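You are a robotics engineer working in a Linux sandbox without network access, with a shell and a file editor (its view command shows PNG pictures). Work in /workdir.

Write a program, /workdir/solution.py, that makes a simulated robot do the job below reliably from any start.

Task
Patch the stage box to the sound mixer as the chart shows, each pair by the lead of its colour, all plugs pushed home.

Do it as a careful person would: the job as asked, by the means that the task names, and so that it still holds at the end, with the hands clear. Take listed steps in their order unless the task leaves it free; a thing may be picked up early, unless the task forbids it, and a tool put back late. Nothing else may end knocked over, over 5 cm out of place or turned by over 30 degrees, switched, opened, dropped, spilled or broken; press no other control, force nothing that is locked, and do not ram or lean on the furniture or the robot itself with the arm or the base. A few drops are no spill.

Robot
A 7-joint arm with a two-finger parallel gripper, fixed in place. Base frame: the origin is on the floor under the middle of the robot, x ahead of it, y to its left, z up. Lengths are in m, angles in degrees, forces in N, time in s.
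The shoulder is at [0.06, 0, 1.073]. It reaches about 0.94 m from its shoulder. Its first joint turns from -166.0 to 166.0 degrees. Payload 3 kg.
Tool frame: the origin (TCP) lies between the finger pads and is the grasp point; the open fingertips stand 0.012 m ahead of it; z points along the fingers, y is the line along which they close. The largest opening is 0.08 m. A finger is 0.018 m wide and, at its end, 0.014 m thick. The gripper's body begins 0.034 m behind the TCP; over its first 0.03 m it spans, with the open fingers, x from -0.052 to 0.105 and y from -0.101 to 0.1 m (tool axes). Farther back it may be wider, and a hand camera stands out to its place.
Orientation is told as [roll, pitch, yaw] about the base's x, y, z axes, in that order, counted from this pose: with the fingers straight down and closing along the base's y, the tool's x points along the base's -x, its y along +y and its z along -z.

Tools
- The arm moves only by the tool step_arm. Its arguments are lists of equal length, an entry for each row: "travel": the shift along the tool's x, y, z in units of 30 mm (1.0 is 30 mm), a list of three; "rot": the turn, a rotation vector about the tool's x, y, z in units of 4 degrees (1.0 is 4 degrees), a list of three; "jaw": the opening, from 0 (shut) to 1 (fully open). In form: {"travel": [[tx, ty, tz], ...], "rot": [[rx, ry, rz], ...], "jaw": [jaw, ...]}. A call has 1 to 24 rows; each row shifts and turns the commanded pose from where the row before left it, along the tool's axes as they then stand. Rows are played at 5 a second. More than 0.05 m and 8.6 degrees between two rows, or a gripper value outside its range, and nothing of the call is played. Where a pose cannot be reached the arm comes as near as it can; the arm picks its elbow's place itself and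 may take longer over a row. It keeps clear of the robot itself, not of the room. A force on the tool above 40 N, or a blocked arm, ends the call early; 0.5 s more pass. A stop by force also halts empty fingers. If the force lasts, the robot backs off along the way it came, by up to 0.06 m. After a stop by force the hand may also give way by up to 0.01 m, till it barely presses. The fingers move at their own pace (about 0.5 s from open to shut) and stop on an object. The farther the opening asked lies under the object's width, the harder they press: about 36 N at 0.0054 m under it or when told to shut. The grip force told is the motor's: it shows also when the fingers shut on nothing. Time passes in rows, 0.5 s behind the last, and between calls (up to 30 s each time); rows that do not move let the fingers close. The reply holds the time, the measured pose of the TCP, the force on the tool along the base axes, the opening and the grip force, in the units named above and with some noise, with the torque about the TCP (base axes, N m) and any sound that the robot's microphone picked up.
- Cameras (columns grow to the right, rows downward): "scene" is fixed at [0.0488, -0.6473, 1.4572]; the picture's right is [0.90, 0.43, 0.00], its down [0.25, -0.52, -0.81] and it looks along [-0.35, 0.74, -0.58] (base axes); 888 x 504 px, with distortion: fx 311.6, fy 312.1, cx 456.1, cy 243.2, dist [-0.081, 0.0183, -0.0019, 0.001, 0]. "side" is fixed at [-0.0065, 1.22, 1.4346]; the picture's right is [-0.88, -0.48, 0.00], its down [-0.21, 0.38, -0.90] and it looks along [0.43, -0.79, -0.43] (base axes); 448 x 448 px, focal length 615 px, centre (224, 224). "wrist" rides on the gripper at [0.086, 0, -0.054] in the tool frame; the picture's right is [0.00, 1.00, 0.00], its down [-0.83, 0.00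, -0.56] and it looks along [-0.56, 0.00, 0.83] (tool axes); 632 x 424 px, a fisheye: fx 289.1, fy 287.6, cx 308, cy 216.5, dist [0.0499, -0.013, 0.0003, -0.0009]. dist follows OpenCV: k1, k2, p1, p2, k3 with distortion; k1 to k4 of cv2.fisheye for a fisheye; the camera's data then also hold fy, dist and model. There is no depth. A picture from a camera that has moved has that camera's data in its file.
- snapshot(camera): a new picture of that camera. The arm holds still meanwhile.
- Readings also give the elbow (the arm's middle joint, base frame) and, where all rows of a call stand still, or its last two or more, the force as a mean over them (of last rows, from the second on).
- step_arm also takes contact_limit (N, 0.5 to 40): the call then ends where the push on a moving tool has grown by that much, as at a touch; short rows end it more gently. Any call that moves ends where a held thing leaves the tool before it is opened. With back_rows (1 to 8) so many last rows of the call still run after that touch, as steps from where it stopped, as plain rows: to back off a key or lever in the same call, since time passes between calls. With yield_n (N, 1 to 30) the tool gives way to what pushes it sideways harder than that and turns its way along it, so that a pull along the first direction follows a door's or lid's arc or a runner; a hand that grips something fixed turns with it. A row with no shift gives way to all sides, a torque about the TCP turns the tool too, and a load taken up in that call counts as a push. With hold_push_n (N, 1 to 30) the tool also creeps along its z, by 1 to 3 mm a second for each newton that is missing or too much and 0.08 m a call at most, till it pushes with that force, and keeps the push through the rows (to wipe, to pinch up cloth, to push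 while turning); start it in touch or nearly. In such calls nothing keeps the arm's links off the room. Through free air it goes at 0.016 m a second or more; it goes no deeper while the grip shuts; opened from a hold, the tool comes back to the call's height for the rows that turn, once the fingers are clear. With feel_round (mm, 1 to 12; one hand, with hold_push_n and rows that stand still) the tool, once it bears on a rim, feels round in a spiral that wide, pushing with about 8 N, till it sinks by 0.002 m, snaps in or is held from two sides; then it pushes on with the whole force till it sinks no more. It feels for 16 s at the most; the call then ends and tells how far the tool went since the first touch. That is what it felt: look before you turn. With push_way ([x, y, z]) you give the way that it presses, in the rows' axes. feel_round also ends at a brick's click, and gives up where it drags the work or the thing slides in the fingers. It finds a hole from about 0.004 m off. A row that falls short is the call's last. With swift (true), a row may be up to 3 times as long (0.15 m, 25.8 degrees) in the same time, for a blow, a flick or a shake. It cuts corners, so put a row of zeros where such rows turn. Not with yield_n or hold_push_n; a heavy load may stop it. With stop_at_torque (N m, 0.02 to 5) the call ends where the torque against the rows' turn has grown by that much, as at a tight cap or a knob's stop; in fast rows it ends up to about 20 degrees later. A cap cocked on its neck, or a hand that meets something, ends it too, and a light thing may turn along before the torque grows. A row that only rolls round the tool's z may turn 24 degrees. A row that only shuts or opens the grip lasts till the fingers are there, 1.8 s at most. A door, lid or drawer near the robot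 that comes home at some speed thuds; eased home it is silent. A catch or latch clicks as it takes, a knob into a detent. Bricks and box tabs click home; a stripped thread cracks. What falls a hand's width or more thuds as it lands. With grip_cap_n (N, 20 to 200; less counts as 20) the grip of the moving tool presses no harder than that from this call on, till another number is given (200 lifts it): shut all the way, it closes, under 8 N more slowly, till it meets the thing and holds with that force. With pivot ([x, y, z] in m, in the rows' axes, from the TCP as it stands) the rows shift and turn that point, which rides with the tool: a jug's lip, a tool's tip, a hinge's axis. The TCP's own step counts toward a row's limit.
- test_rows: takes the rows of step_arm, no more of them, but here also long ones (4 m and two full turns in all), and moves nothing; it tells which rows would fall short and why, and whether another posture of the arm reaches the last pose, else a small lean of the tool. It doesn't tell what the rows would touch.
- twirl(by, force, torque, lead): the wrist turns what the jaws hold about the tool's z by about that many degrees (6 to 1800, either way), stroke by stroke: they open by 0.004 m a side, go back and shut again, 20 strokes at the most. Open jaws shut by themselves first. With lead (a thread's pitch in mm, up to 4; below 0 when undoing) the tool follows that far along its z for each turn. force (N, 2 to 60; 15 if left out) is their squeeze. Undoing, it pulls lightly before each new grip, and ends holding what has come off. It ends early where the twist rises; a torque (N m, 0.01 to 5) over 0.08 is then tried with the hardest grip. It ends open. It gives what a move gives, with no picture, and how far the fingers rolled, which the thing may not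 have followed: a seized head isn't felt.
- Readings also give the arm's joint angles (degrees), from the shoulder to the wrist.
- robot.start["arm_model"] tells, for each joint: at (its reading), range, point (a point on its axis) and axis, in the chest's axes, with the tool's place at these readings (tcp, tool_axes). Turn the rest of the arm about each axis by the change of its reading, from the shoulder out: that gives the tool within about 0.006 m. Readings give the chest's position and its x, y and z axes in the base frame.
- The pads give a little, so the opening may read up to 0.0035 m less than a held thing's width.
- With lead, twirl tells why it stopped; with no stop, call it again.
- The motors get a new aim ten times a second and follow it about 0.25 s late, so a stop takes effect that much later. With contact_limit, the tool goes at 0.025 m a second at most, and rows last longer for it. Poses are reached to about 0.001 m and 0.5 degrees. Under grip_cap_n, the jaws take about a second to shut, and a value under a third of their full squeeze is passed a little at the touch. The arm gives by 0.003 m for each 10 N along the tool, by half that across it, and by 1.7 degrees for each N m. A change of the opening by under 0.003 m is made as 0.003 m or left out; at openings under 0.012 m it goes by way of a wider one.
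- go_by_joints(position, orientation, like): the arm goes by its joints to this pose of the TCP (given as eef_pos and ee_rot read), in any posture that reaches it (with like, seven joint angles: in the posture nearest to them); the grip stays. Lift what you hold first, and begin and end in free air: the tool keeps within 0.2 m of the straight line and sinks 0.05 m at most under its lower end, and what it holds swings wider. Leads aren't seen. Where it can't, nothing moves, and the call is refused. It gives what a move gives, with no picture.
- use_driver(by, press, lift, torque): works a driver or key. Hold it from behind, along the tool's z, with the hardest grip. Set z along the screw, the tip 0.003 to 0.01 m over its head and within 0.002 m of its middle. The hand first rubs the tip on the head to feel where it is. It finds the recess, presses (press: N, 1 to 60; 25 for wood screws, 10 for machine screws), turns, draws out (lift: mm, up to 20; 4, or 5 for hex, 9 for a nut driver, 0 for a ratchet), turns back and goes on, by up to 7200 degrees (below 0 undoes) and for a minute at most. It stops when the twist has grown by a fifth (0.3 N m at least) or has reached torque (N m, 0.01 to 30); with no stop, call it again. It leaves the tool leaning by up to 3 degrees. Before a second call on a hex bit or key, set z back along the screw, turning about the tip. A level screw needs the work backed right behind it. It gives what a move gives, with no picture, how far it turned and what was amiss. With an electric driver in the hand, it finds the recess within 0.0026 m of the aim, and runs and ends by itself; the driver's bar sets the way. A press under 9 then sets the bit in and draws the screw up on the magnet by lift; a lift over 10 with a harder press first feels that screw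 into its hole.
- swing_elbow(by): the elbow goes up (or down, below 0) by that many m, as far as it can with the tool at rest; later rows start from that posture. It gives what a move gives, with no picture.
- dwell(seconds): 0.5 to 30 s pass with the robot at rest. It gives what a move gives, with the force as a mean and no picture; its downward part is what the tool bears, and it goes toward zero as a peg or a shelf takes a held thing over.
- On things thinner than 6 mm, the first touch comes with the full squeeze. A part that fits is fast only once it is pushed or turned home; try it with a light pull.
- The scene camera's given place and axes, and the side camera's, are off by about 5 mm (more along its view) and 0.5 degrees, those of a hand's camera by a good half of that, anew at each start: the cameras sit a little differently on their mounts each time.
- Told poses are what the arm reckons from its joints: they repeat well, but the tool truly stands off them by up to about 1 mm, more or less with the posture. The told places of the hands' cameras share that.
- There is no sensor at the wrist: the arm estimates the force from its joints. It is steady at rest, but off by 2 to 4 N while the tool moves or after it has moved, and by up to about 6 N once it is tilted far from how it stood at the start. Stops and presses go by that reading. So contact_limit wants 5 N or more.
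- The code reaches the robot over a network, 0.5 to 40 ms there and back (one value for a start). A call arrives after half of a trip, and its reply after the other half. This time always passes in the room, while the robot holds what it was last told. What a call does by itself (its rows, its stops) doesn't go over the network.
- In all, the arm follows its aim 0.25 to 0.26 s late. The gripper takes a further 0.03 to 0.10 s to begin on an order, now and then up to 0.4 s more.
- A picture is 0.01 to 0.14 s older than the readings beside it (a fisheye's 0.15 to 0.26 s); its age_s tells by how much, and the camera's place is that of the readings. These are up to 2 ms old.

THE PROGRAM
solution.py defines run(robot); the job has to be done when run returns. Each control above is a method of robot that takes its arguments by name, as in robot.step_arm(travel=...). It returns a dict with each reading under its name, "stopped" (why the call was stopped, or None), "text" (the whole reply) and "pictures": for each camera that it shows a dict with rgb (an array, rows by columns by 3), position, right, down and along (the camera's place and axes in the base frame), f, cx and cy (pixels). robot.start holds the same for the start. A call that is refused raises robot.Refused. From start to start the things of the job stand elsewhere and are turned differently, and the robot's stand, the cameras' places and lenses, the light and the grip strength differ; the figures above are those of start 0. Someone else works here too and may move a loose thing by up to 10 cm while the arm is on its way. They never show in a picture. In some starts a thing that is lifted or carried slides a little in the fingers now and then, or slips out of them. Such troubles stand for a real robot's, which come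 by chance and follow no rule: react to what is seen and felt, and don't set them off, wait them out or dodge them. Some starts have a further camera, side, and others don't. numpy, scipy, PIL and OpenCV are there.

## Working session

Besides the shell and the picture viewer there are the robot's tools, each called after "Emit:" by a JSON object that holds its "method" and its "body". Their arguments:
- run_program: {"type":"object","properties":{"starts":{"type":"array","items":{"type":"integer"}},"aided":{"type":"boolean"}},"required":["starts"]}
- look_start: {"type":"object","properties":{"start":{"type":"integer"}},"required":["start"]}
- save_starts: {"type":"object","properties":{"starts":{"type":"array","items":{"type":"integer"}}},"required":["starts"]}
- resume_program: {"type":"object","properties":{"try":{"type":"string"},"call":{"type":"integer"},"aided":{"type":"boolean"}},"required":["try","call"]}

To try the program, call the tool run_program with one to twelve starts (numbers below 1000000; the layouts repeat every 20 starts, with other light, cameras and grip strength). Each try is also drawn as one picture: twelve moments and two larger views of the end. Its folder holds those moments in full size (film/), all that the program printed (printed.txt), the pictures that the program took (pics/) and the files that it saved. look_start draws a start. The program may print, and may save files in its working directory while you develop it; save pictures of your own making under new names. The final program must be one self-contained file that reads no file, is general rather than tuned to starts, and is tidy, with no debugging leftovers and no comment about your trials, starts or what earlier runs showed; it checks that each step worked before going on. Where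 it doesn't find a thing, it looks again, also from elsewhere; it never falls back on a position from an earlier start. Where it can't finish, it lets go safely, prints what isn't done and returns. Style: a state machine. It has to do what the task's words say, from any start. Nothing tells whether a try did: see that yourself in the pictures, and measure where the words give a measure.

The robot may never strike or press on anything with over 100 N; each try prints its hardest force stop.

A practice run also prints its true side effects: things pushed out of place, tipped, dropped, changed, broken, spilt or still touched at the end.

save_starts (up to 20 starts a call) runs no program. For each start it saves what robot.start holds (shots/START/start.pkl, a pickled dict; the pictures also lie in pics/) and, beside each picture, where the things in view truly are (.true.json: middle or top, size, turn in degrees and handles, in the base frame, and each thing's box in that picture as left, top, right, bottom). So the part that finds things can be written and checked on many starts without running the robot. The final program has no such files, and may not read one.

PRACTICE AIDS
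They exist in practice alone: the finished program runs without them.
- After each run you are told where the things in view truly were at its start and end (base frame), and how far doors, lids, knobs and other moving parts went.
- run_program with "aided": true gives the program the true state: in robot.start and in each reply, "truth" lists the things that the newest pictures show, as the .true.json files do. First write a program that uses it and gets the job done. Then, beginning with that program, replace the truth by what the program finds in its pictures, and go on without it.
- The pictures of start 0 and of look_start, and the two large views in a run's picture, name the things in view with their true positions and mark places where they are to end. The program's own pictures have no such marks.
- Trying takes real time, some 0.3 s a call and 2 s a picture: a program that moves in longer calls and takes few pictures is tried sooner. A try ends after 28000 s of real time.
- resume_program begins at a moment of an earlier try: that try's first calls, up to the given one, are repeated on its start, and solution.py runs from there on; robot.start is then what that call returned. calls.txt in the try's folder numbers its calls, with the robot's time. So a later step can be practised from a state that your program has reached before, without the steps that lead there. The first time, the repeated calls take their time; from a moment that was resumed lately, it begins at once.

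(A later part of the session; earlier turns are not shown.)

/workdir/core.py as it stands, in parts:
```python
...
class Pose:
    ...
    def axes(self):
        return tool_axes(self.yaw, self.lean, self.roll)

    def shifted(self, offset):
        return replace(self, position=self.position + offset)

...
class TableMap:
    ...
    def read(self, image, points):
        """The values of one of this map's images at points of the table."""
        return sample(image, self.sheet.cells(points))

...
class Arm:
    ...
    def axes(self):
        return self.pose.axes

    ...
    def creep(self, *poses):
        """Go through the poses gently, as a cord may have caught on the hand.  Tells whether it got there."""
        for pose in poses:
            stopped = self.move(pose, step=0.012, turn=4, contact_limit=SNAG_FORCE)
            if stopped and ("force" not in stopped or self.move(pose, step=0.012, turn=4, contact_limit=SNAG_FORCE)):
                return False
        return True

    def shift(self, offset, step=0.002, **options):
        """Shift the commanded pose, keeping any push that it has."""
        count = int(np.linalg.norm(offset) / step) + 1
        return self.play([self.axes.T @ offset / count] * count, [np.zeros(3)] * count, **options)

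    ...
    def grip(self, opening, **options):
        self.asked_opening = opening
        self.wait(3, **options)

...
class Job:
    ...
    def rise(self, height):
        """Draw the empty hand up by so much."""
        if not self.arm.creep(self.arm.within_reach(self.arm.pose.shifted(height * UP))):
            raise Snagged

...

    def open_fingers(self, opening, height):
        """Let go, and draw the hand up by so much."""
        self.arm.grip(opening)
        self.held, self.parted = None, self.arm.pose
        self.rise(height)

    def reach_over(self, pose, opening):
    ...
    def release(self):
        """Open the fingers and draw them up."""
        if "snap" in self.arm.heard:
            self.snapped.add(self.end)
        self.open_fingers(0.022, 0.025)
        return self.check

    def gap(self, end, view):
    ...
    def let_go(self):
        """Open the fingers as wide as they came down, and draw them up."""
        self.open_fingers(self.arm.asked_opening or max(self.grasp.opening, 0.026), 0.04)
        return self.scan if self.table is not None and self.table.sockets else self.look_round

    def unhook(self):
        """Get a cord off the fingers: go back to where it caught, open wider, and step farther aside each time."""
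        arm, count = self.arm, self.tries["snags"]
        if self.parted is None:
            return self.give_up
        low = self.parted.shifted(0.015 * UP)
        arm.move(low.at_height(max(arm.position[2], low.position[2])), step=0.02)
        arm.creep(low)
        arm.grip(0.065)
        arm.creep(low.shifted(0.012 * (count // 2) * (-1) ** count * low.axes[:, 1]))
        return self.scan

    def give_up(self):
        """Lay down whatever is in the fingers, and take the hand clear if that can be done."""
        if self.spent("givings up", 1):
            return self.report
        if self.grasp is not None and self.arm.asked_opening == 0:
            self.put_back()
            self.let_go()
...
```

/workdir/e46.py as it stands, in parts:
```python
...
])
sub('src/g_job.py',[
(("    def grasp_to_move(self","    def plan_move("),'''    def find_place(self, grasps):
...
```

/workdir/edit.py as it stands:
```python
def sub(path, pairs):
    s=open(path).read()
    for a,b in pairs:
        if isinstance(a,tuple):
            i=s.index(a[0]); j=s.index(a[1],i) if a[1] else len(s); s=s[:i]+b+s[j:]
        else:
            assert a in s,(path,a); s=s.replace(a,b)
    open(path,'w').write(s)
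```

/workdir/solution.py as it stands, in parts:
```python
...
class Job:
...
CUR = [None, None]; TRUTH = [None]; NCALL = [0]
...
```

View /workdir/view/ends_a.png

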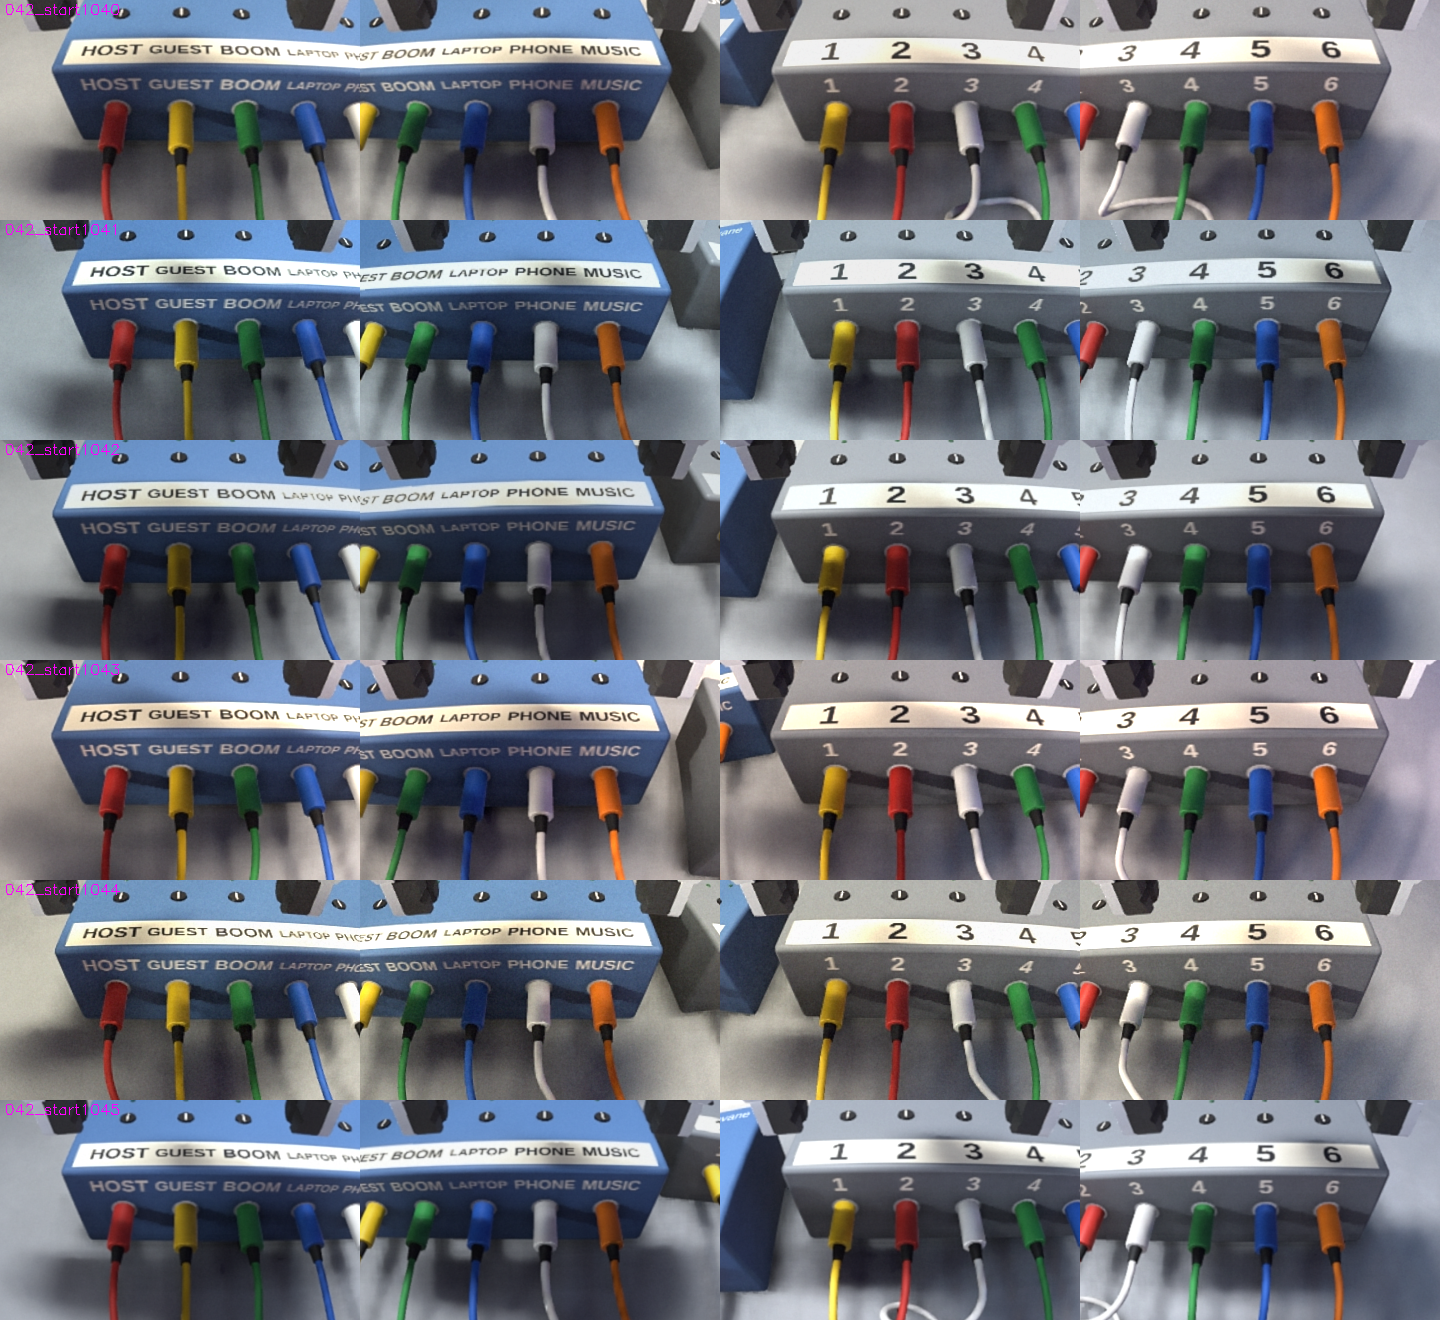

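View /workdir/view/ends_b.png

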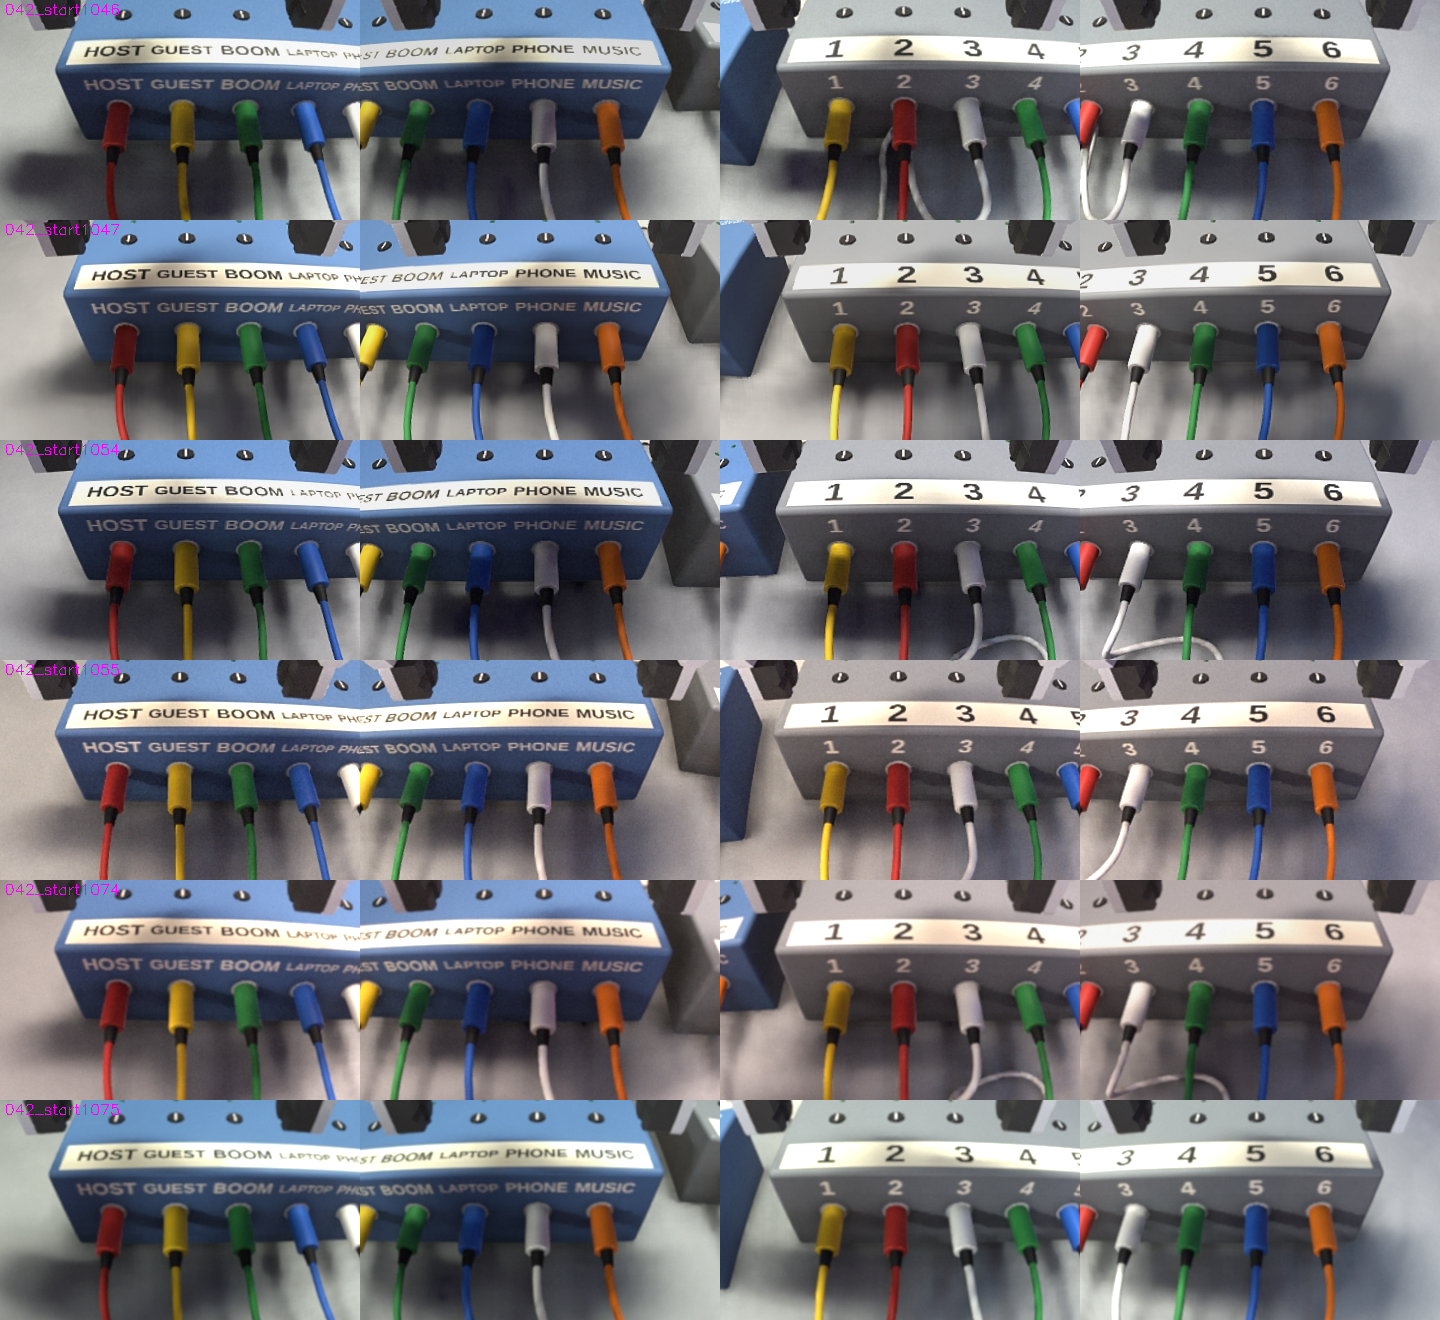

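```bash
cd /workdir && for f in runs/036_*/trace.txt runs/042_*/trace.txt; do awk -v f=$f '/^[a-z_]+ /{st=$1; e=$2 $3} /contact_limit.: 7.5/ && /stop=stopped/ {print f, st, e, $1, $5,$6,$7,$8,$9,$10,$11, $15,$16}' $f; done | cut -c1-170; echo; grep -c "^release" runs/036_*/trace.txt runs/042_*/trace.txt | awk -F: '{s+=$2} END {print s, "releases"}'; grep -n "above 40\|40 N\|stroke" runs/042_start1074/trace.txt | cut -c1-260
```

```text
runs/036_start1001/trace.txt release ('red',1) call233 F[-1.5, 1.8, -0.5] op0.0226 rot[0.1, -3.6, 37.9] row 2:
runs/036_start1003/trace.txt move_aside ('yellow',0) call62 F[-1.0, -0.3, -0.6] op0.0162 rot[-0.1, -0.2, 46.9] row 2:
runs/036_start1004/trace.txt release ('orange',0) call168 F[2.1, 0.5, -0.2] op0.0226 rot[-0.1, -4.1, 40.1] row 3:
runs/036_start1007/trace.txt release ('orange',0) call168 F[1.6, -0.4, 1.4] op0.0226 rot[-0.1, -3.7, 40.1] row 2:
runs/036_start1007/trace.txt release ('green',1) call412 F[-1.0, -1.9, 1.7] op0.0226 rot[-0.3, -3.3, 38.6] row 3:
runs/036_start1008/trace.txt release ('blue',1) call586 F[0.2, -2.2, -0.6] op0.0226 rot[0.1, -1.8, 50.9] row 3:
runs/036_start1009/trace.txt release ('green',1) call378 F[-2.1, -1.8, 0.1] op0.0227 rot[-0.2, -4.6, 40.4] row 2:
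runs/042_start1040/trace.txt move_aside ('orange',1) call153 F[2.3, 0.8, -1.7] op0.0129 rot[-0.2, -18.0, -46.1] row 8:
runs/042_start1040/trace.txt release ('white',1) call369 F[-5.0, 2.2, -0.7] op0.0224 rot[0.6, -4.6, 0.9] row 3:
runs/042_start1042/trace.txt release ('white',0) call262 F[-2.7, -5.0, 0.1] op0.0217 rot[0.2, -3.1, 46.0] row 2:
runs/042_start1043/trace.txt release ('yellow',0) call506 F[-0.7, -1.8, -1.3] op0.0226 rot[0.3, -3.6, 55.3] row 2:
runs/042_start1044/trace.txt release ('blue',0) call335 F[-5.1, -2.6, 5.2] op0.0226 rot[-0.1, -4.1, 40.2] row 2:
runs/042_start1044/trace.txt move_aside ('green',1) call354 F[1.5, 0.0, -2.0] op0.0052 rot[0.2, -24.5, 36.6] row 3:
runs/042_start1044/trace.txt release ('green',1) call483 F[-1.5, -2.4, -1.2] op0.0226 rot[0.1, -3.7, 43.4] row 2:
runs/042_start1046/trace.txt release ('red',1) call228 F[-2.3, -2.1, -0.6] op0.0226 rot[0.0, -3.9, 43.0] row 3:
runs/042_start1046/trace.txt release ('blue',0) call333 F[-1.2, -0.6, -0.4] op0.0227 rot[0.1, -3.1, 43.3] row 2:
runs/042_start1047/trace.txt release ('white',0) call207 F[-0.7, -1.3, -0.8] op0.0216 rot[0.0, 0.1, 40.7] row 2:
runs/042_start1047/trace.txt release ('white',0) call208 F[-0.7, -0.4, 0.1] op0.0216 rot[-0.1, -0.7, 40.3] row 2:
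runs/042_start1047/trace.txt release ('white',1) call404 F[-1.2, 0.3, -0.3] op0.0228 rot[-0.2, -3.4, 38.2] row 2:
runs/042_start1054/trace.txt release ('red',1) call251 F[-2.7, -5.0, -1.1] op0.0226 rot[0.1, -3.6, 44.4] row 3:
runs/042_start1054/trace.txt release ('white',0) call312 F[-1.5, -2.1, -0.9] op0.0225 rot[-0.4, -2.4, 48.4] row 4:
runs/042_start1054/trace.txt release ('green',1) call454 F[-2.5, -3.4, -1.6] op0.0226 rot[-0.2, -4.4, 44.4] row 3:
runs/042_start1054/trace.txt release ('blue',1) call593 F[0.3, -1.4, -3.2] op0.0225 rot[0.5, -4.9, 44.3] row 4:
runs/042_start1074/trace.txt release ('white',0) call337 F[-3.2, -2.2, -0.2] op0.0225 rot[0.0, -2.6, 49.0] row 2:
runs/042_start1075/trace.txt move_aside ('green',1) call126 F[0.5, 0.7, 1.1] op0.0034 rot[-0.4, 0.2, 5.0] row 2:
runs/042_start1075/trace.txt release ('red',1) call275 F[0.0, 0.3, 0.3] op0.0228 rot[0.1, 1.3, 36.4] row 2:

300 releases
138:  call227 t330 {} F[-1.6, -1.3, 0.5] op0.009 rot[0.1, -2.9, 48.9] heard=snap stop=stopped in row 2: the force on the tool passed its limit at 40 N (the readings are from after the stop); the commanded pose is now the measured one 
139:  stroke 7.5 heard=snap
```

```bash
cd /workdir && sed -n 203,214p runs/042_start1047/calls.txt | cut -c1-250; for s in 1044 1047 1055 1075; do echo == $s; grep -n -B7 "^put_back" runs/042_start$s/trace.txt | grep -v "pic \|fit " | cut -c1-190; done
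```

```text
203 290.7 s step_arm
204 291.4 s step_arm
205 292.2 s step_arm
206 293.9 s step_arm
207 295.2 s step_arm
208 296.2 s step_arm
209 297.2 s step_arm
210 298.1 s step_arm
211 299.4 s step_arm
212 300.3 s step_arm
213 304.0 s step_arm
214 305.5 s step_arm
== 1044
233-  place ('green', 1) MAKE_ROOM grasp op0.044 yaw-6 lean24 roll-0 w30 -> ([200.9, 149.6], -1) 0.2s
234-  descend True miss[-0.1, 0.1, 0.4] F[1.7, 0.4, -3.5]
235-  call352 t509 {'grip_cap_n': 20} F[2.3, -0.3, 0.7] op0.0292 rot[0.0, -23.9, 36.1] heard=None stop=None 
236-  call354 t512 {'contact_limit': 7.5} F[1.5, 0.0, -2.0] op0.0052 rot[0.2, -24.5, 36.6] heard=None stop=stopped in row 3: the held thing left the tool; the commanded pose is now the measu
237:put_back ('green', 1) call354 t512
== 1047
476-move_aside ('red', 0) call662 t924
480-  place ('red', 0) MAKE_ROOM grasp op0.044 yaw-13 lean10 roll0 w30 -> ([-362.0, 128.7], 0) 0.2s
481-  descend True miss[0.1, -0.3, -0.7] F[0.3, 0.2, 0.5]
482-  call669 t935 {'grip_cap_n': 20} F[0.0, 1.1, 2.9] op0.0 rot[-0.2, -9.9, 29.2] heard=None stop=None 
483:put_back ('red', 0) call669 t935
== 1055
40-move_aside ('green', 1) call78 t109
44-  place ('green', 1) MAKE_ROOM grasp op0.044 yaw169 lean-9 roll-3 w30 -> ([196.2, 144.3], 164) 0.2s
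45-  descend True miss[0.1, -0.5, -0.2] F[-0.6, 1.4, 1.0]
46-  call87 t129 {'grip_cap_n': 20} F[-0.8, 1.0, 5.9] op0.0 rot[-3.3, 9.5, -142.8] heard=None stop=None 
47:put_back ('green', 1) call87 t129
--
54-move_aside ('green', 1) call96 t147
58-  place ('green', 1) MAKE_ROOM grasp op0.044 yaw169 lean-9 roll-3 w30 -> ([165.4, 157.7], 162) 0.1s
59-  descend True miss[-0.1, 0.3, -0.1] F[0.9, 0.4, 0.7]
60-  call105 t168 {'grip_cap_n': 20} F[1.0, 0.0, 6.8] op0.0 rot[-3.0, 9.7, -142.9] heard=None stop=None 
61:put_back ('green', 1) call105 t168
== 1075
27-move_aside ('yellow', 0) call57 t67
31-  place ('yellow', 0) DRAW_OUT grasp op0.044 yaw-5 lean-0 roll0 w30 -> ([-412.3, 194.0], -4) 0.4s
32-  descend True miss[-0.7, -0.9, -1.3] F[1.2, 0.7, 0.2]
33-  call64 t79 {'grip_cap_n': 20} F[-0.7, 1.0, 3.8] op0.0 rot[0.1, 0.1, 42.6] heard=None stop=None 
34:put_back ('yellow', 0) call64 t79
--
58-  place ('green', 1) MAKE_ROOM grasp op0.044 yaw165 lean-9 roll-3 w30 -> ([169.5, 109.4], 180) 0.2s
59-  untwist [-5.8, 32.1, 49.6, 100.8, -27.9, 50.2, -159.5] [31.4, 22.5, 6.3, 102.0, 0.9, 46.2, -176.9] 1.9 None
60-  descend True miss[-0.3, -0.1, -0.1] F[1.0, 1.5, 0.3]
61-  call106 t159 {'grip_cap_n': 20} F[-1.7, 0.5, 6.4] op0.0 rot[-3.6, 9.3, -146.9] heard=None stop=None 
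62:put_back ('green', 1) call106 t159
```

```bash
cd /workdir && cat > e47.py <<'EOF'
from edit import sub
sub('src/g_job.py',[
('''    def open_fingers(self, opening, height):
        """Let go, and draw the hand up by so much."""
        self.arm.grip(opening)
        self.held, self.parted = None, self.arm.pose
        self.rise(height)
''','''    def open_fingers(self, opening):
        """Let go, and note where that was."""
        self.arm.grip(opening)
        self.held, self.parted = None, self.arm.pose
'''),
('''        """Open the fingers and draw them up."""
        if "snap" in self.arm.heard:
            self.snapped.add(self.end)
        self.open_fingers(0.022, 0.025)
        return self.check
''','''        """Open the fingers, ease them off the box's face and draw them up."""
        self.table.seated.add(self.end)
        if "snap" in self.arm.heard:
            self.snapped.add(self.end)
        self.open_fingers(0.022)
        self.arm.shift(-0.005 * self.table.boxes[self.end[1]].inward, step=0.003)
        self.rise(0.025)
        return self.check
'''),
('''        self.open_fingers(self.arm.asked_opening or max(self.grasp.opening, 0.026), 0.04)
        return self.scan if self.table is not None and self.table.sockets else self.look_round
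''','''        self.open_fingers(self.arm.asked_opening or max(self.grasp.opening, 0.026))
        self.rise(0.04)
        return self.take_stock
'''),
('''        arm.creep(low.shifted(0.012 * (count // 2) * (-1) ** count * low.axes[:, 1]))
        return self.scan
''','''        arm.creep(low.shifted(0.012 * (count // 2) * (-1) ** count * low.axes[:, 1]))
        return self.take_stock

    def take_stock(self):
        """Take the job up again with an empty hand, at the first thing that is in doubt."""
        if self.table is None or not self.table.sockets:
            return self.look_round
        return self.check if self.end in self.table.seated - self.home else self.scan
'''),
])
EOF
PYTHONPATH=. python3 e47.py && ./mk.sh && awk 'length>120' core.py; grep -n "open_fingers" core.py; python3 -m pyflakes solution.py 2>&1 | head; cat mk.sh; cat stress.py
```

```text
1389:    def open_fingers(self, opening):
1758:        self.open_fingers(0.022)
1853:        self.open_fingers(self.arm.asked_opening or max(self.grasp.opening, 0.026))
python3.13: No module named pyflakes
#!/bin/bash
cd /workdir; cat src/[a-y]_*.py > core.py; cp core.py solution.py
if [ "$1" = debug ]; then cat src/z_debug.py >> solution.py; fi
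python3 -m py_compile solution.py

# ---------------- stress mode (dev only) ----------------
class Rnd: name = 'RANDOM'
_choose = Job.choose; _fp = Table.free_place; ST = dict(rng=None, n=0, scans=0, place=None, hook=0)
def choose(self):
    T = self.table
    if ST['rng'] is None: ST['rng'] = np.random.default_rng(int(abs(self.arm.mount_error[0]) * 1e9) % 100000); ST['at'] = sorted(ST['rng'].integers(4, 16, 2))
    rng = ST['rng']; ST['scans'] += 1
    if ST['n'] < 3 or (ST['n'] < 5 and ST['scans'] > ST['at'][ST['n'] - 3]):
        ST['n'] += 1
        for _ in range(200):
            ends = list(T.loose)
            if not ends: break
            end = ends[rng.integers(len(ends))]; p = T.loose[end]; g = T.any_grasp(p, SPARE)
            if g is None: continue
            c = p.centre + heading(rng.uniform(0, 360)) * rng.uniform(0.04, 0.1); c[2] = T.height + BARREL_RADIUS
            o = partner_of(end); src = T.seated_plug(o).point(-CORD_BEND) if o in T.seated else T.loose[o].centre if o in T.loose else None
            if src is None or flat_distance(c, src) > (0.45 if o in T.seated else 0.59) or T.from_edge(c) < 0.025: continue
            laid = Plug(p.colour, c, heading(yaw_of(c - src) + rng.uniform(-25, 25))); pose = g.pose_for(laid)
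            if min(b.distance(laid.spine()[0]).min() for b in T.boxes) < 0.01 or abs(T.front.local(c)[0]) > 0.43: continue
            if not self.arm.reaches(pose) or T.clearance(pose, g.opening, T.others(p)) < 0.002: continue
            self.end, self.grasp, self.purpose, self.daring = end, g, Rnd, False; ST['place'] = laid
            self.tries['moves', end] -= 1; say('  STRESS', end, mm(T.front.local(p.centre)[:2]), mm(T.front.local(c)[:2]))
            return self.move_aside
    return _choose(self)
Job.choose = choose
Table.free_place = lambda self, end, g, d: g.pose_for(ST['place']) if d is Rnd else _fp(self, end, g, d)
_pulled = Arm.is_pulled
def is_pulled(self):
    ST['hook'] += 1
    return ST['hook'] == 30 or _pulled(self)
Arm.is_pulled = is_pulled
```

```bash
cd /workdir && ./mk.sh debug && cat >> solution.py <<'EOF'

_rise = Job.rise; NR = [0]
def rise(self, height):
    if CUR[0] == 'release':
        NR[0] += 1
        if NR[0] in (3, 9): raise Snagged
    return _rise(self, height)
Job.rise = rise
EOF
python3 -m py_compile solution.py
```

```text
(no output)
```

Emit:
{"method": "run_program", "body": {"starts": [307,311,316,318], "aided": true}}

```text
start 307: the program ran to its end; ended at 940 s after 668 calls; force stops 0; side effects: none; picture: runs/043_start307/film.png
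truly, at the start (base frame, m): red lead middle [0.4, 0.561, 0.744]; red plug middle [0.243, 0.804, 0.747], turned -147.0 degrees; red plug middle [0.528, 0.304, 0.747], turned -1.0 degrees; yellow lead middle [0.385, 0.346, 0.743]; yellow plug middle [0.174, 0.545, 0.747], turned -135.0 degrees; yellow plug middle [0.597, 0.148, 0.747], turned 49.0 degrees; green lead middle [0.419, 0.518, 0.744]; green plug middle [0.201, 0.708, 0.747], turned -133.0 degrees; green plug middle [0.636, 0.326, 0.747], turned 48.0 degrees; blue lead middle [0.528, 0.376, 0.743]; blue plug middle [0.315, 0.56, 0.749], turned 125.0 degrees; blue plug middle [0.757, 0.202, 0.747], turned 54.0 degrees; white lead middle [0.481, 0.416, 0.744]; white plug middle [0.26, 0.589, 0.748], turned 75.0 degrees; white plug middle [0.682, 0.209, 0.747], turned -132.0 degrees; orange lead middle [0.352, 0.468, 0.743]
truly, at the end (base frame, m): red lead middle [0.363, 0.515, 0.757]; red plug middle [0.341, 0.728, 0.78], turned -75.0 degrees; red plug middle [0.579, 0.467, 0.78], turned 130.0 degrees; yellow lead middle [0.353, 0.504, 0.759]; yellow plug middle [0.367, 0.697, 0.78], turned -43.0 degrees; yellow plug middle [0.554, 0.499, 0.78], turned -157.0 degrees; green lead middle [0.414, 0.462, 0.761]; green plug middle [0.393, 0.667, 0.78], turned 131.0 degrees; green plug middle [0.629, 0.405, 0.78], turned 129.0 degrees; blue lead middle [0.441, 0.421, 0.757]; blue plug middle [0.419, 0.636, 0.78], turned 23.0 degrees; blue plug middle [0.654, 0.374, 0.78], turned -53.0 degrees; white lead middle [0.412, 0.425, 0.757]; white plug middle [0.445, 0.606, 0.78], turned -49.0 degrees; white plug middle [0.604, 0.436, 0.78], turned -52.0 degrees; orange lead middle [0.468, 0.372, 0.759]
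All leads are plugged in as the chart shows.
dry0 y1 dro1 o0 mar1 r1 unr1 w0 b0 mag1 w1 g1 g0 y0 uny0 mab1 b1 o1 mar0 r0 | pics 109 calls 668 cpu 50 track min 0.91 margin 0.39

start 311: the program ran to its end; ended at 943 s after 681 calls; force stops 0; side effects: none; picture: runs/043_start311/film.png
truly, at the start (base frame, m): red lead middle [0.296, 0.441, 0.743]; red plug middle [0.09, 0.644, 0.747], turned 44.0 degrees; red plug middle [0.485, 0.222, 0.747], turned -146.0 degrees; yellow lead middle [0.328, 0.283, 0.743]; yellow plug middle [0.126, 0.491, 0.747], turned -137.0 degrees; yellow plug middle [0.531, 0.076, 0.747], turned 47.0 degrees; green lead middle [0.343, 0.497, 0.744]; green plug middle [0.154, 0.717, 0.747], turned -140.0 degrees; green plug middle [0.53, 0.275, 0.747], turned 35.0 degrees; blue lead middle [0.357, 0.357, 0.743]; blue plug middle [0.148, 0.558, 0.747], turned 74.0 degrees; blue plug middle [0.568, 0.159, 0.747], turned -147.0 degrees; white lead middle [0.471, 0.348, 0.743]; white plug middle [0.242, 0.525, 0.747], turned 64.0 degrees; white plug middle [0.701, 0.17, 0.747], turned 109.0 degrees; orange lead middle [0.271, 0.367, 0.743]
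truly, at the end (base frame, m): red lead middle [0.279, 0.426, 0.758]; red plug middle [0.26, 0.622, 0.78], turned -43.0 degrees; red plug middle [0.504, 0.395, 0.78], turned -56.0 degrees; yellow lead middle [0.282, 0.41, 0.758]; yellow plug middle [0.291, 0.598, 0.78], turned -30.0 degrees; yellow plug middle [0.48, 0.428, 0.78], turned 128.0 degrees; green lead middle [0.342, 0.371, 0.758]; green plug middle [0.323, 0.573, 0.78], turned -37.0 degrees; green plug middle [0.551, 0.331, 0.78], turned 127.0 degrees; blue lead middle [0.365, 0.333, 0.76]; blue plug middle [0.354, 0.548, 0.78], turned 132.0 degrees; blue plug middle [0.575, 0.299, 0.78], turned -55.0 degrees; white lead middle [0.387, 0.327, 0.757]; white plug middle [0.385, 0.523, 0.78], turned -35.0 degrees; white plug middle [0.528, 0.363, 0.78], turned -54.0 degrees; orange lead middle [0.399, 0.29, 0.759]
All leads are plugged in as the chart shows.
dry0 y1 dro1 o0 r1 unr1 maw0 w0 b0 mag1 maw1 w1 g1! g1 mag0 g0 y0 uny0 b1 o1 r0 | pics 112 calls 681 cpu 53 track min 0.92 margin 0.40

start 316: the program ran to its end; ended at 937 s after 676 calls; force stops 0; side effects: none; picture: runs/043_start316/film.png
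truly, at the start (base frame, m): red lead middle [0.279, 0.461, 0.743]; red plug middle [0.078, 0.67, 0.747], turned -136.0 degrees; red plug middle [0.481, 0.253, 0.747], turned 45.0 degrees; yellow lead middle [0.285, 0.312, 0.743]; yellow plug middle [0.074, 0.51, 0.747], turned -135.0 degrees; yellow plug middle [0.497, 0.114, 0.747], turned 49.0 degrees; green lead middle [0.319, 0.508, 0.743]; green plug middle [0.115, 0.713, 0.747], turned -135.0 degrees; green plug middle [0.526, 0.304, 0.747], turned 46.0 degrees; blue lead middle [0.334, 0.378, 0.743]; blue plug middle [0.126, 0.581, 0.747], turned 54.0 degrees; blue plug middle [0.541, 0.176, 0.747], turned -136.0 degrees; white lead middle [0.428, 0.349, 0.743]; white plug middle [0.227, 0.559, 0.747], turned 52.0 degrees; white plug middle [0.628, 0.14, 0.747], turned 56.0 degrees; orange lead middle [0.248, 0.408, 0.743]
truly, at the end (base frame, m): red lead middle [0.266, 0.446, 0.758]; red plug middle [0.222, 0.648, 0.78], turned -26.0 degrees; red plug middle [0.487, 0.426, 0.78], turned 139.0 degrees; yellow lead middle [0.263, 0.428, 0.758]; yellow plug middle [0.253, 0.622, 0.78], turned -34.0 degrees; yellow plug middle [0.457, 0.453, 0.78], turned 150.0 degrees; green lead middle [0.334, 0.398, 0.757]; green plug middle [0.284, 0.596, 0.78], turned -38.0 degrees; green plug middle [0.547, 0.373, 0.78], turned 140.0 degrees; blue lead middle [0.36, 0.361, 0.758]; blue plug middle [0.314, 0.57, 0.78], turned -39.0 degrees; blue plug middle [0.576, 0.346, 0.78], turned -43.0 degrees; white lead middle [0.377, 0.399, 0.758]; white plug middle [0.345, 0.545, 0.78], turned -37.0 degrees; white plug middle [0.517, 0.399, 0.78], turned -42.0 degrees; orange lead middle [0.399, 0.315, 0.758]
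All leads are plugged in as the chart shows.
dry0 y1 dro1 o0 pro0 uno0 r1 maw0 w0 b0 mag1 w1 g1 mag0 g0 ung0 y0 b1 o1 r0 | pics 109 calls 676 cpu 49 track min 0.87 margin 0.30

start 318: the program ran to its end; ended at 923 s after 664 calls; force stops 0; side effects: none; picture: runs/043_start318/film.png
truly, at the start (base frame, m): red lead middle [0.405, 0.518, 0.745]; red plug middle [0.232, 0.75, 0.747], turned 32.0 degrees; red plug middle [0.552, 0.273, 0.747], turned -141.0 degrees; yellow lead middle [0.421, 0.381, 0.743]; yellow plug middle [0.215, 0.585, 0.747], turned -139.0 degrees; yellow plug middle [0.628, 0.178, 0.747], turned 54.0 degrees; green lead middle [0.504, 0.536, 0.743]; green plug middle [0.3, 0.741, 0.747], turned -135.0 degrees; green plug middle [0.71, 0.332, 0.747], turned 46.0 degrees; blue lead middle [0.552, 0.386, 0.743]; blue plug middle [0.332, 0.575, 0.747], turned 63.0 degrees; blue plug middle [0.772, 0.198, 0.747], turned -134.0 degrees; white lead middle [0.487, 0.481, 0.743]; white plug middle [0.294, 0.698, 0.747], turned 40.0 degrees; white plug middle [0.658, 0.249, 0.747], turned -145.0 degrees; orange lead middle [0.376, 0.507, 0.743]
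truly, at the end (base frame, m): red lead middle [0.385, 0.528, 0.758]; red plug middle [0.342, 0.74, 0.78], turned 140.0 degrees; red plug middle [0.593, 0.498, 0.78], turned 138.0 degrees; yellow lead middle [0.372, 0.515, 0.757]; yellow plug middle [0.372, 0.714, 0.78], turned -34.0 degrees; yellow plug middle [0.563, 0.525, 0.78], turned 154.0 degrees; green lead middle [0.45, 0.474, 0.756]; green plug middle [0.403, 0.689, 0.78], turned -38.0 degrees; green plug middle [0.653, 0.445, 0.78], turned 163.0 degrees; blue lead middle [0.474, 0.443, 0.758]; blue plug middle [0.433, 0.663, 0.78], turned -37.0 degrees; blue plug middle [0.683, 0.418, 0.78], turned -43.0 degrees; white lead middle [0.5, 0.49, 0.763]; white plug middle [0.464, 0.637, 0.78], turned -40.0 degrees; white plug middle [0.623, 0.471, 0.78], turned -41.0 degrees; orange lead middle [0.508, 0.401, 0.758]
All leads are plugged in as the chart shows.
dry0 y1 dro1 mao0 o0 r1 unr1 maw0 w0 b0 w1 mag1 g1 mag0 g0 y0 uny0 b1 o1 r0 | pics 111 calls 664 cpu 50 track min 0.92 margin 0.40
```

```bash
cd /workdir; for f in runs/043_*/trace.txt; do awk -v f=$f '/^[a-z_]+ /{st=$1; e=$2 $3} /contact_limit.: 7.5/ && /stop=stopped/ {print f, st, e, $1, $5,$6,$7}' $f; done; grep -c "^release" runs/043_*/trace.txt; grep -h -A8 "^unhook" runs/043_start316/trace.txt | grep -v "fit\|pic" | cut -c1-120; for f in runs/043_*/trace.txt; do tail -70 $f | grep " gap " | tail -12 | awk '{printf "%s ", $4}'; echo; done; ./mk.sh; cp -r src src_bak_044; wc -l solution.py; grep -n -i "debug\|truth\|open(\|pickle\|start [0-9]\|run [0-9]\|TODO" solution.py; grep -n "print(" solution.py
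```

```text
runs/043_start307/trace.txt:12
runs/043_start311/trace.txt:12
runs/043_start316/trace.txt:13
runs/043_start318/trace.txt:12
unhook ('orange', 0) call189 t269
check ('orange', 0) call193 t273
  track [[0.6, 0.1], [0.6, -3.9]]
  gap ('orange', 0) -0.1 heard=snap
--
unhook ('green', 0) call494 t700
check ('green', 0) call498 t705
  gap ('green', 0) 0.2 heard=snap
scan  call500 t706
0.2 -0.1 0.0 0.0 0.6 0.1 -0.2 -0.2 -0.3 0.2 0.2 0.2 
-0.8 -0.4 -0.1 0.6 0.2 0.1 0.1 0.2 -0.8 -0.3 -0.4 -0.2 
0.3 0.1 0.6 -0.5 0.1 0.1 0.1 0.4 -0.3 -0.6 -0.1 -0.5 
-0.3 -0.2 -0.1 -0.3 -0.6 -0.2 0.7 0.7 0.2 0.4 0.4 0.2 
1904 solution.py
1347:                print("The robot refused a call:", refusal)
1894:            print("Not done: no lead is plugged in, as the boxes or the chart could not be made out.")
1896:            print("All leads are plugged in as the chart shows.")
1899:                print(f"Not done: the {colour} lead is not home in the {('stage box', 'mixer')[box]}.")
```

```bash
cd /workdir && python3 - <<'EOF'
import ast,re,collections
s=open('core.py').read(); t=ast.parse(s)
names=[]
for n in ast.walk(t):
    if isinstance(n,(ast.FunctionDef,ast.ClassDef)): names.append(n.name)
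for n in t.body:
    if isinstance(n,ast.Assign):
        for x in ast.walk(n.targets[0]):
            if isinstance(x,ast.Name): names.append(x.id)
    if isinstance(n,(ast.Import,ast.ImportFrom)): names+= [a.asname or a.name for a in n.names]
print('unused:',[n for n in set(names) if len(re.findall(r'\b'+n+r'\b',s))<2])
EOF
cat src/a_head.py | sed -n 140,325p
```

```text
unused: []
def grid(*axes):
    """All combinations of the given values, one in each row."""
    return np.stack(np.meshgrid(*axes, indexing="ij"), -1).reshape(-1, len(axes))


# --------------------------------------------------------------------------
# Pictures
# --------------------------------------------------------------------------

class View:
    """A fisheye picture of the hand camera, with the camera's place."""

    def __init__(self, picture, reading, mount_error=np.zeros(6)):
        self.rgb = brightened(picture["rgb"])
        self.tool, self.opening = Pose.of(reading), reading["opening"]
        self.focal = np.array([picture["f"], picture["fy"]], float)
        self.middle = np.array([picture["cx"], picture["cy"]], float)
        self.dist = np.asarray(picture["dist"], float)
        self.told_position = np.asarray(picture["position"], float)
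        told_axes = np.column_stack([picture["right"], picture["down"], picture["along"]])
        self.told_axes = Rotation.from_matrix(told_axes).as_matrix()
        self.correct(mount_error)

    def correct(self, mount_error):
        """Allow for the camera's shift and turn on its mount, given in its own axes."""
        self.position = self.told_position + self.told_axes @ mount_error[:3]
        self.axes = self.told_axes @ Rotation.from_rotvec(mount_error[3:]).as_matrix()

    def _stretch(self, angle):
        square, k = angle * angle, self.dist
        return 1 + square * (k[0] + square * (k[1] + square * (k[2] + square * k[3])))

    def project(self, points):
        local = (np.asarray(points, float) - self.position) @ self.axes
        radius = np.hypot(local[..., 0], local[..., 1]) + 1e-12
        angle = np.arctan2(radius, local[..., 2])
        scale = angle * self._stretch(angle) / radius
        return self.middle + self.focal * local[..., :2] * scale[..., None]

    def rays(self, pixels):
        plane = (np.asarray(pixels, float) - self.middle) / self.focal
        radius = np.linalg.norm(plane, axis=-1, keepdims=True) + 1e-12
        angle = radius
        for _ in range(8):
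            angle = radius / self._stretch(angle)
        return np.concatenate([plane / radius * np.sin(angle), np.cos(angle)], -1) @ self.axes.T

    def hit(self, pixels, point, normal):
        """Where the rays of these pixels meet a plane."""
        rays = self.rays(pixels)
        length = ((point - self.position) @ normal) / (rays @ normal)
        return self.position + rays * length[..., None]

    def shows(self, pixels):
        """Which pixels lie within the picture and the lens's circle."""
        height, width = self.rgb.shape[:2]
        inside = ((pixels > 2) & (pixels < [width - 3, height - 3])).all(-1)
        return inside & (np.linalg.norm(pixels - self.middle, axis=-1) < 0.475 * width)

    def cover(self, solids):
        """A mask of the pixels that convex solids cover, each given by points on it."""
        mask = np.zeros(self.rgb.shape[:2], np.float32)
        for points in solids:
            outline = cv2.convexHull(np.round(self.project(points) * 16).astype(np.int32))
            cv2.fillConvexPoly(mask, outline, 1.0, shift=4)
        return mask

    @cached_property
    def hand(self):
        """A mask of the pixels that the hand itself covers."""
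        return self.cover(self.tool.position + grid(*part) @ self.tool.axes.T
                          for part in hand_parts(self.opening) if part[0][1] < 0.05)

    @cached_property
    def fingers(self):
        """Like `hand`, but a little smaller, so that the flanks of a held plug lie outside it."""
        return cv2.erode(self.hand, np.ones((1, 11)))

    @cached_property
    def tones(self):
        return blur(self.rgb.astype(np.float32), 0.6)

    @cached_property
    def light(self):
        """The brightness round each pixel, against which its edges are weighed."""
        return blur(grey(self.rgb), 4.0) + 25

    @cached_property
    def shares(self):
        return colour_shares(blur(self.rgb, 0.6), white_of(self.rgb))


def sample(image, pixels):
    """An image's values at any array of pixel places."""
    count = pixels[..., 0].size
    flat = np.zeros((-(-count // 1024) * 1024, 2), np.float32)
    flat[:count] = pixels.reshape(-1, 2)
    values = cv2.remap(image, flat.reshape(-1, 1024, 2), None, cv2.INTER_LINEAR,
                       borderMode=cv2.BORDER_REPLICATE)
    return values.reshape(len(flat), -1)[:count].reshape(pixels.shape[:-1] + image.shape[2:])


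class Sheet:
    """A rectangle in the room, cut into square cells, onto which views are redrawn."""

    def __init__(self, centre, right, down, width, height, cell):
        self.right, self.down, self.cell = right, down, cell
        columns, rows = int(round(width / cell)) + 1, int(round(height / cell)) + 1
        self.corner = centre - (right * (columns - 1) + down * (rows - 1)) * cell / 2
        self.points = self.point(*np.meshgrid(np.arange(columns), np.arange(rows)))

    def point(self, column, row):
        return self.corner + self.cell * (np.multiply.outer(column, self.right)
                                          + np.multiply.outer(row, self.down))

    def cells(self, points):
        offset = (np.asarray(points) - self.corner) / self.cell
        return np.stack([offset @ self.right, offset @ self.down], -1)

    def draw(self, view, image=None):
        """The view (or an image made of it) on this sheet, and which cells it covers."""
        pixels = view.project(self.points)
        image = view.rgb if image is None else image
        return sample(image.astype(np.float32), pixels), view.shows(pixels)


def grey(rgb):
    return rgb.astype(np.float32).mean(-1)


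def blur(image, sigma):
    return cv2.GaussianBlur(image, (0, 0), sigma)


def disc(radius):
    size = 2 * int(round(radius)) + 1
    return cv2.getStructuringElement(cv2.MORPH_ELLIPSE, (size, size))


def peaks(score, floor, spacing):
    """Local maxima above a floor as (column, row, value), the best first."""
    top = (score >= cv2.dilate(score, disc(spacing))) & (score > floor)
    rows, columns = np.nonzero(top)
    return sorted(zip(columns, rows, score[rows, columns]), key=lambda peak: -peak[2])


def summit(score):
    """The highest point of a score map, to a fraction of a cell, and its value."""
    row, column = np.unravel_index(np.argmax(score), score.shape)
    place = np.array([column, row], float)
    if 0 < row < score.shape[0] - 1 and 0 < column < score.shape[1] - 1:
        for k, (a, b, c) in enumerate((score[row, column - 1:column + 2], score[row - 1:row + 2, column])):
            place[k] += 0.5 * (a - c) / min(a - 2 * b + c, -1e-9)
    return place, float(score[row, column])


def colour_shares(rgb, white, palest=0.22):
    """For each hue of the leads, how surely (0 to 1) each pixel has it."""
    balanced = np.clip(rgb.astype(np.float32) / 255 * (white.max() / white), 0, 1).astype(np.float32)
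    hue, saturation, value = np.moveaxis(cv2.cvtColor(balanced, cv2.COLOR_RGB2HSV), -1, 0)
    vivid = np.clip((saturation - palest) / 0.2, 0, 1) * np.clip((saturation * value - 0.04) / 0.04, 0, 1)
    shares = {}
    for colour, (low, high) in HUES.items():
        inside = (high - low) / 2 - np.abs(wrap(hue - (low + high) / 2))
        shares[colour] = (vivid * np.clip(0.5 + inside / 6, 0, 1)).astype(np.float32)
    return shares


def white_of(rgb):
    """The colour that grey things have in this picture."""
    pixels = rgb[::4, ::4].reshape(-1, 3).astype(np.float32)
    high, low = pixels.max(1), pixels.min(1)
    pale = pixels[(high < 250) & (low > 0.7 * high) & (high > np.percentile(high, 35))]
    return np.median(pale, 0) if len(pale) > 100 else np.full(3, 255, np.float32)


def brightened(rgb):
    """The picture, made lighter if it is dim, but not so far that its colours wash out."""
    gain = np.clip(min(170 / white_of(rgb).max(), 250 / (np.percentile(rgb.max(-1), 99) + 1)), 1, 4)
    return np.clip(np.round(rgb * np.float32(gain)), 0, 255).astype(np.uint8)
```

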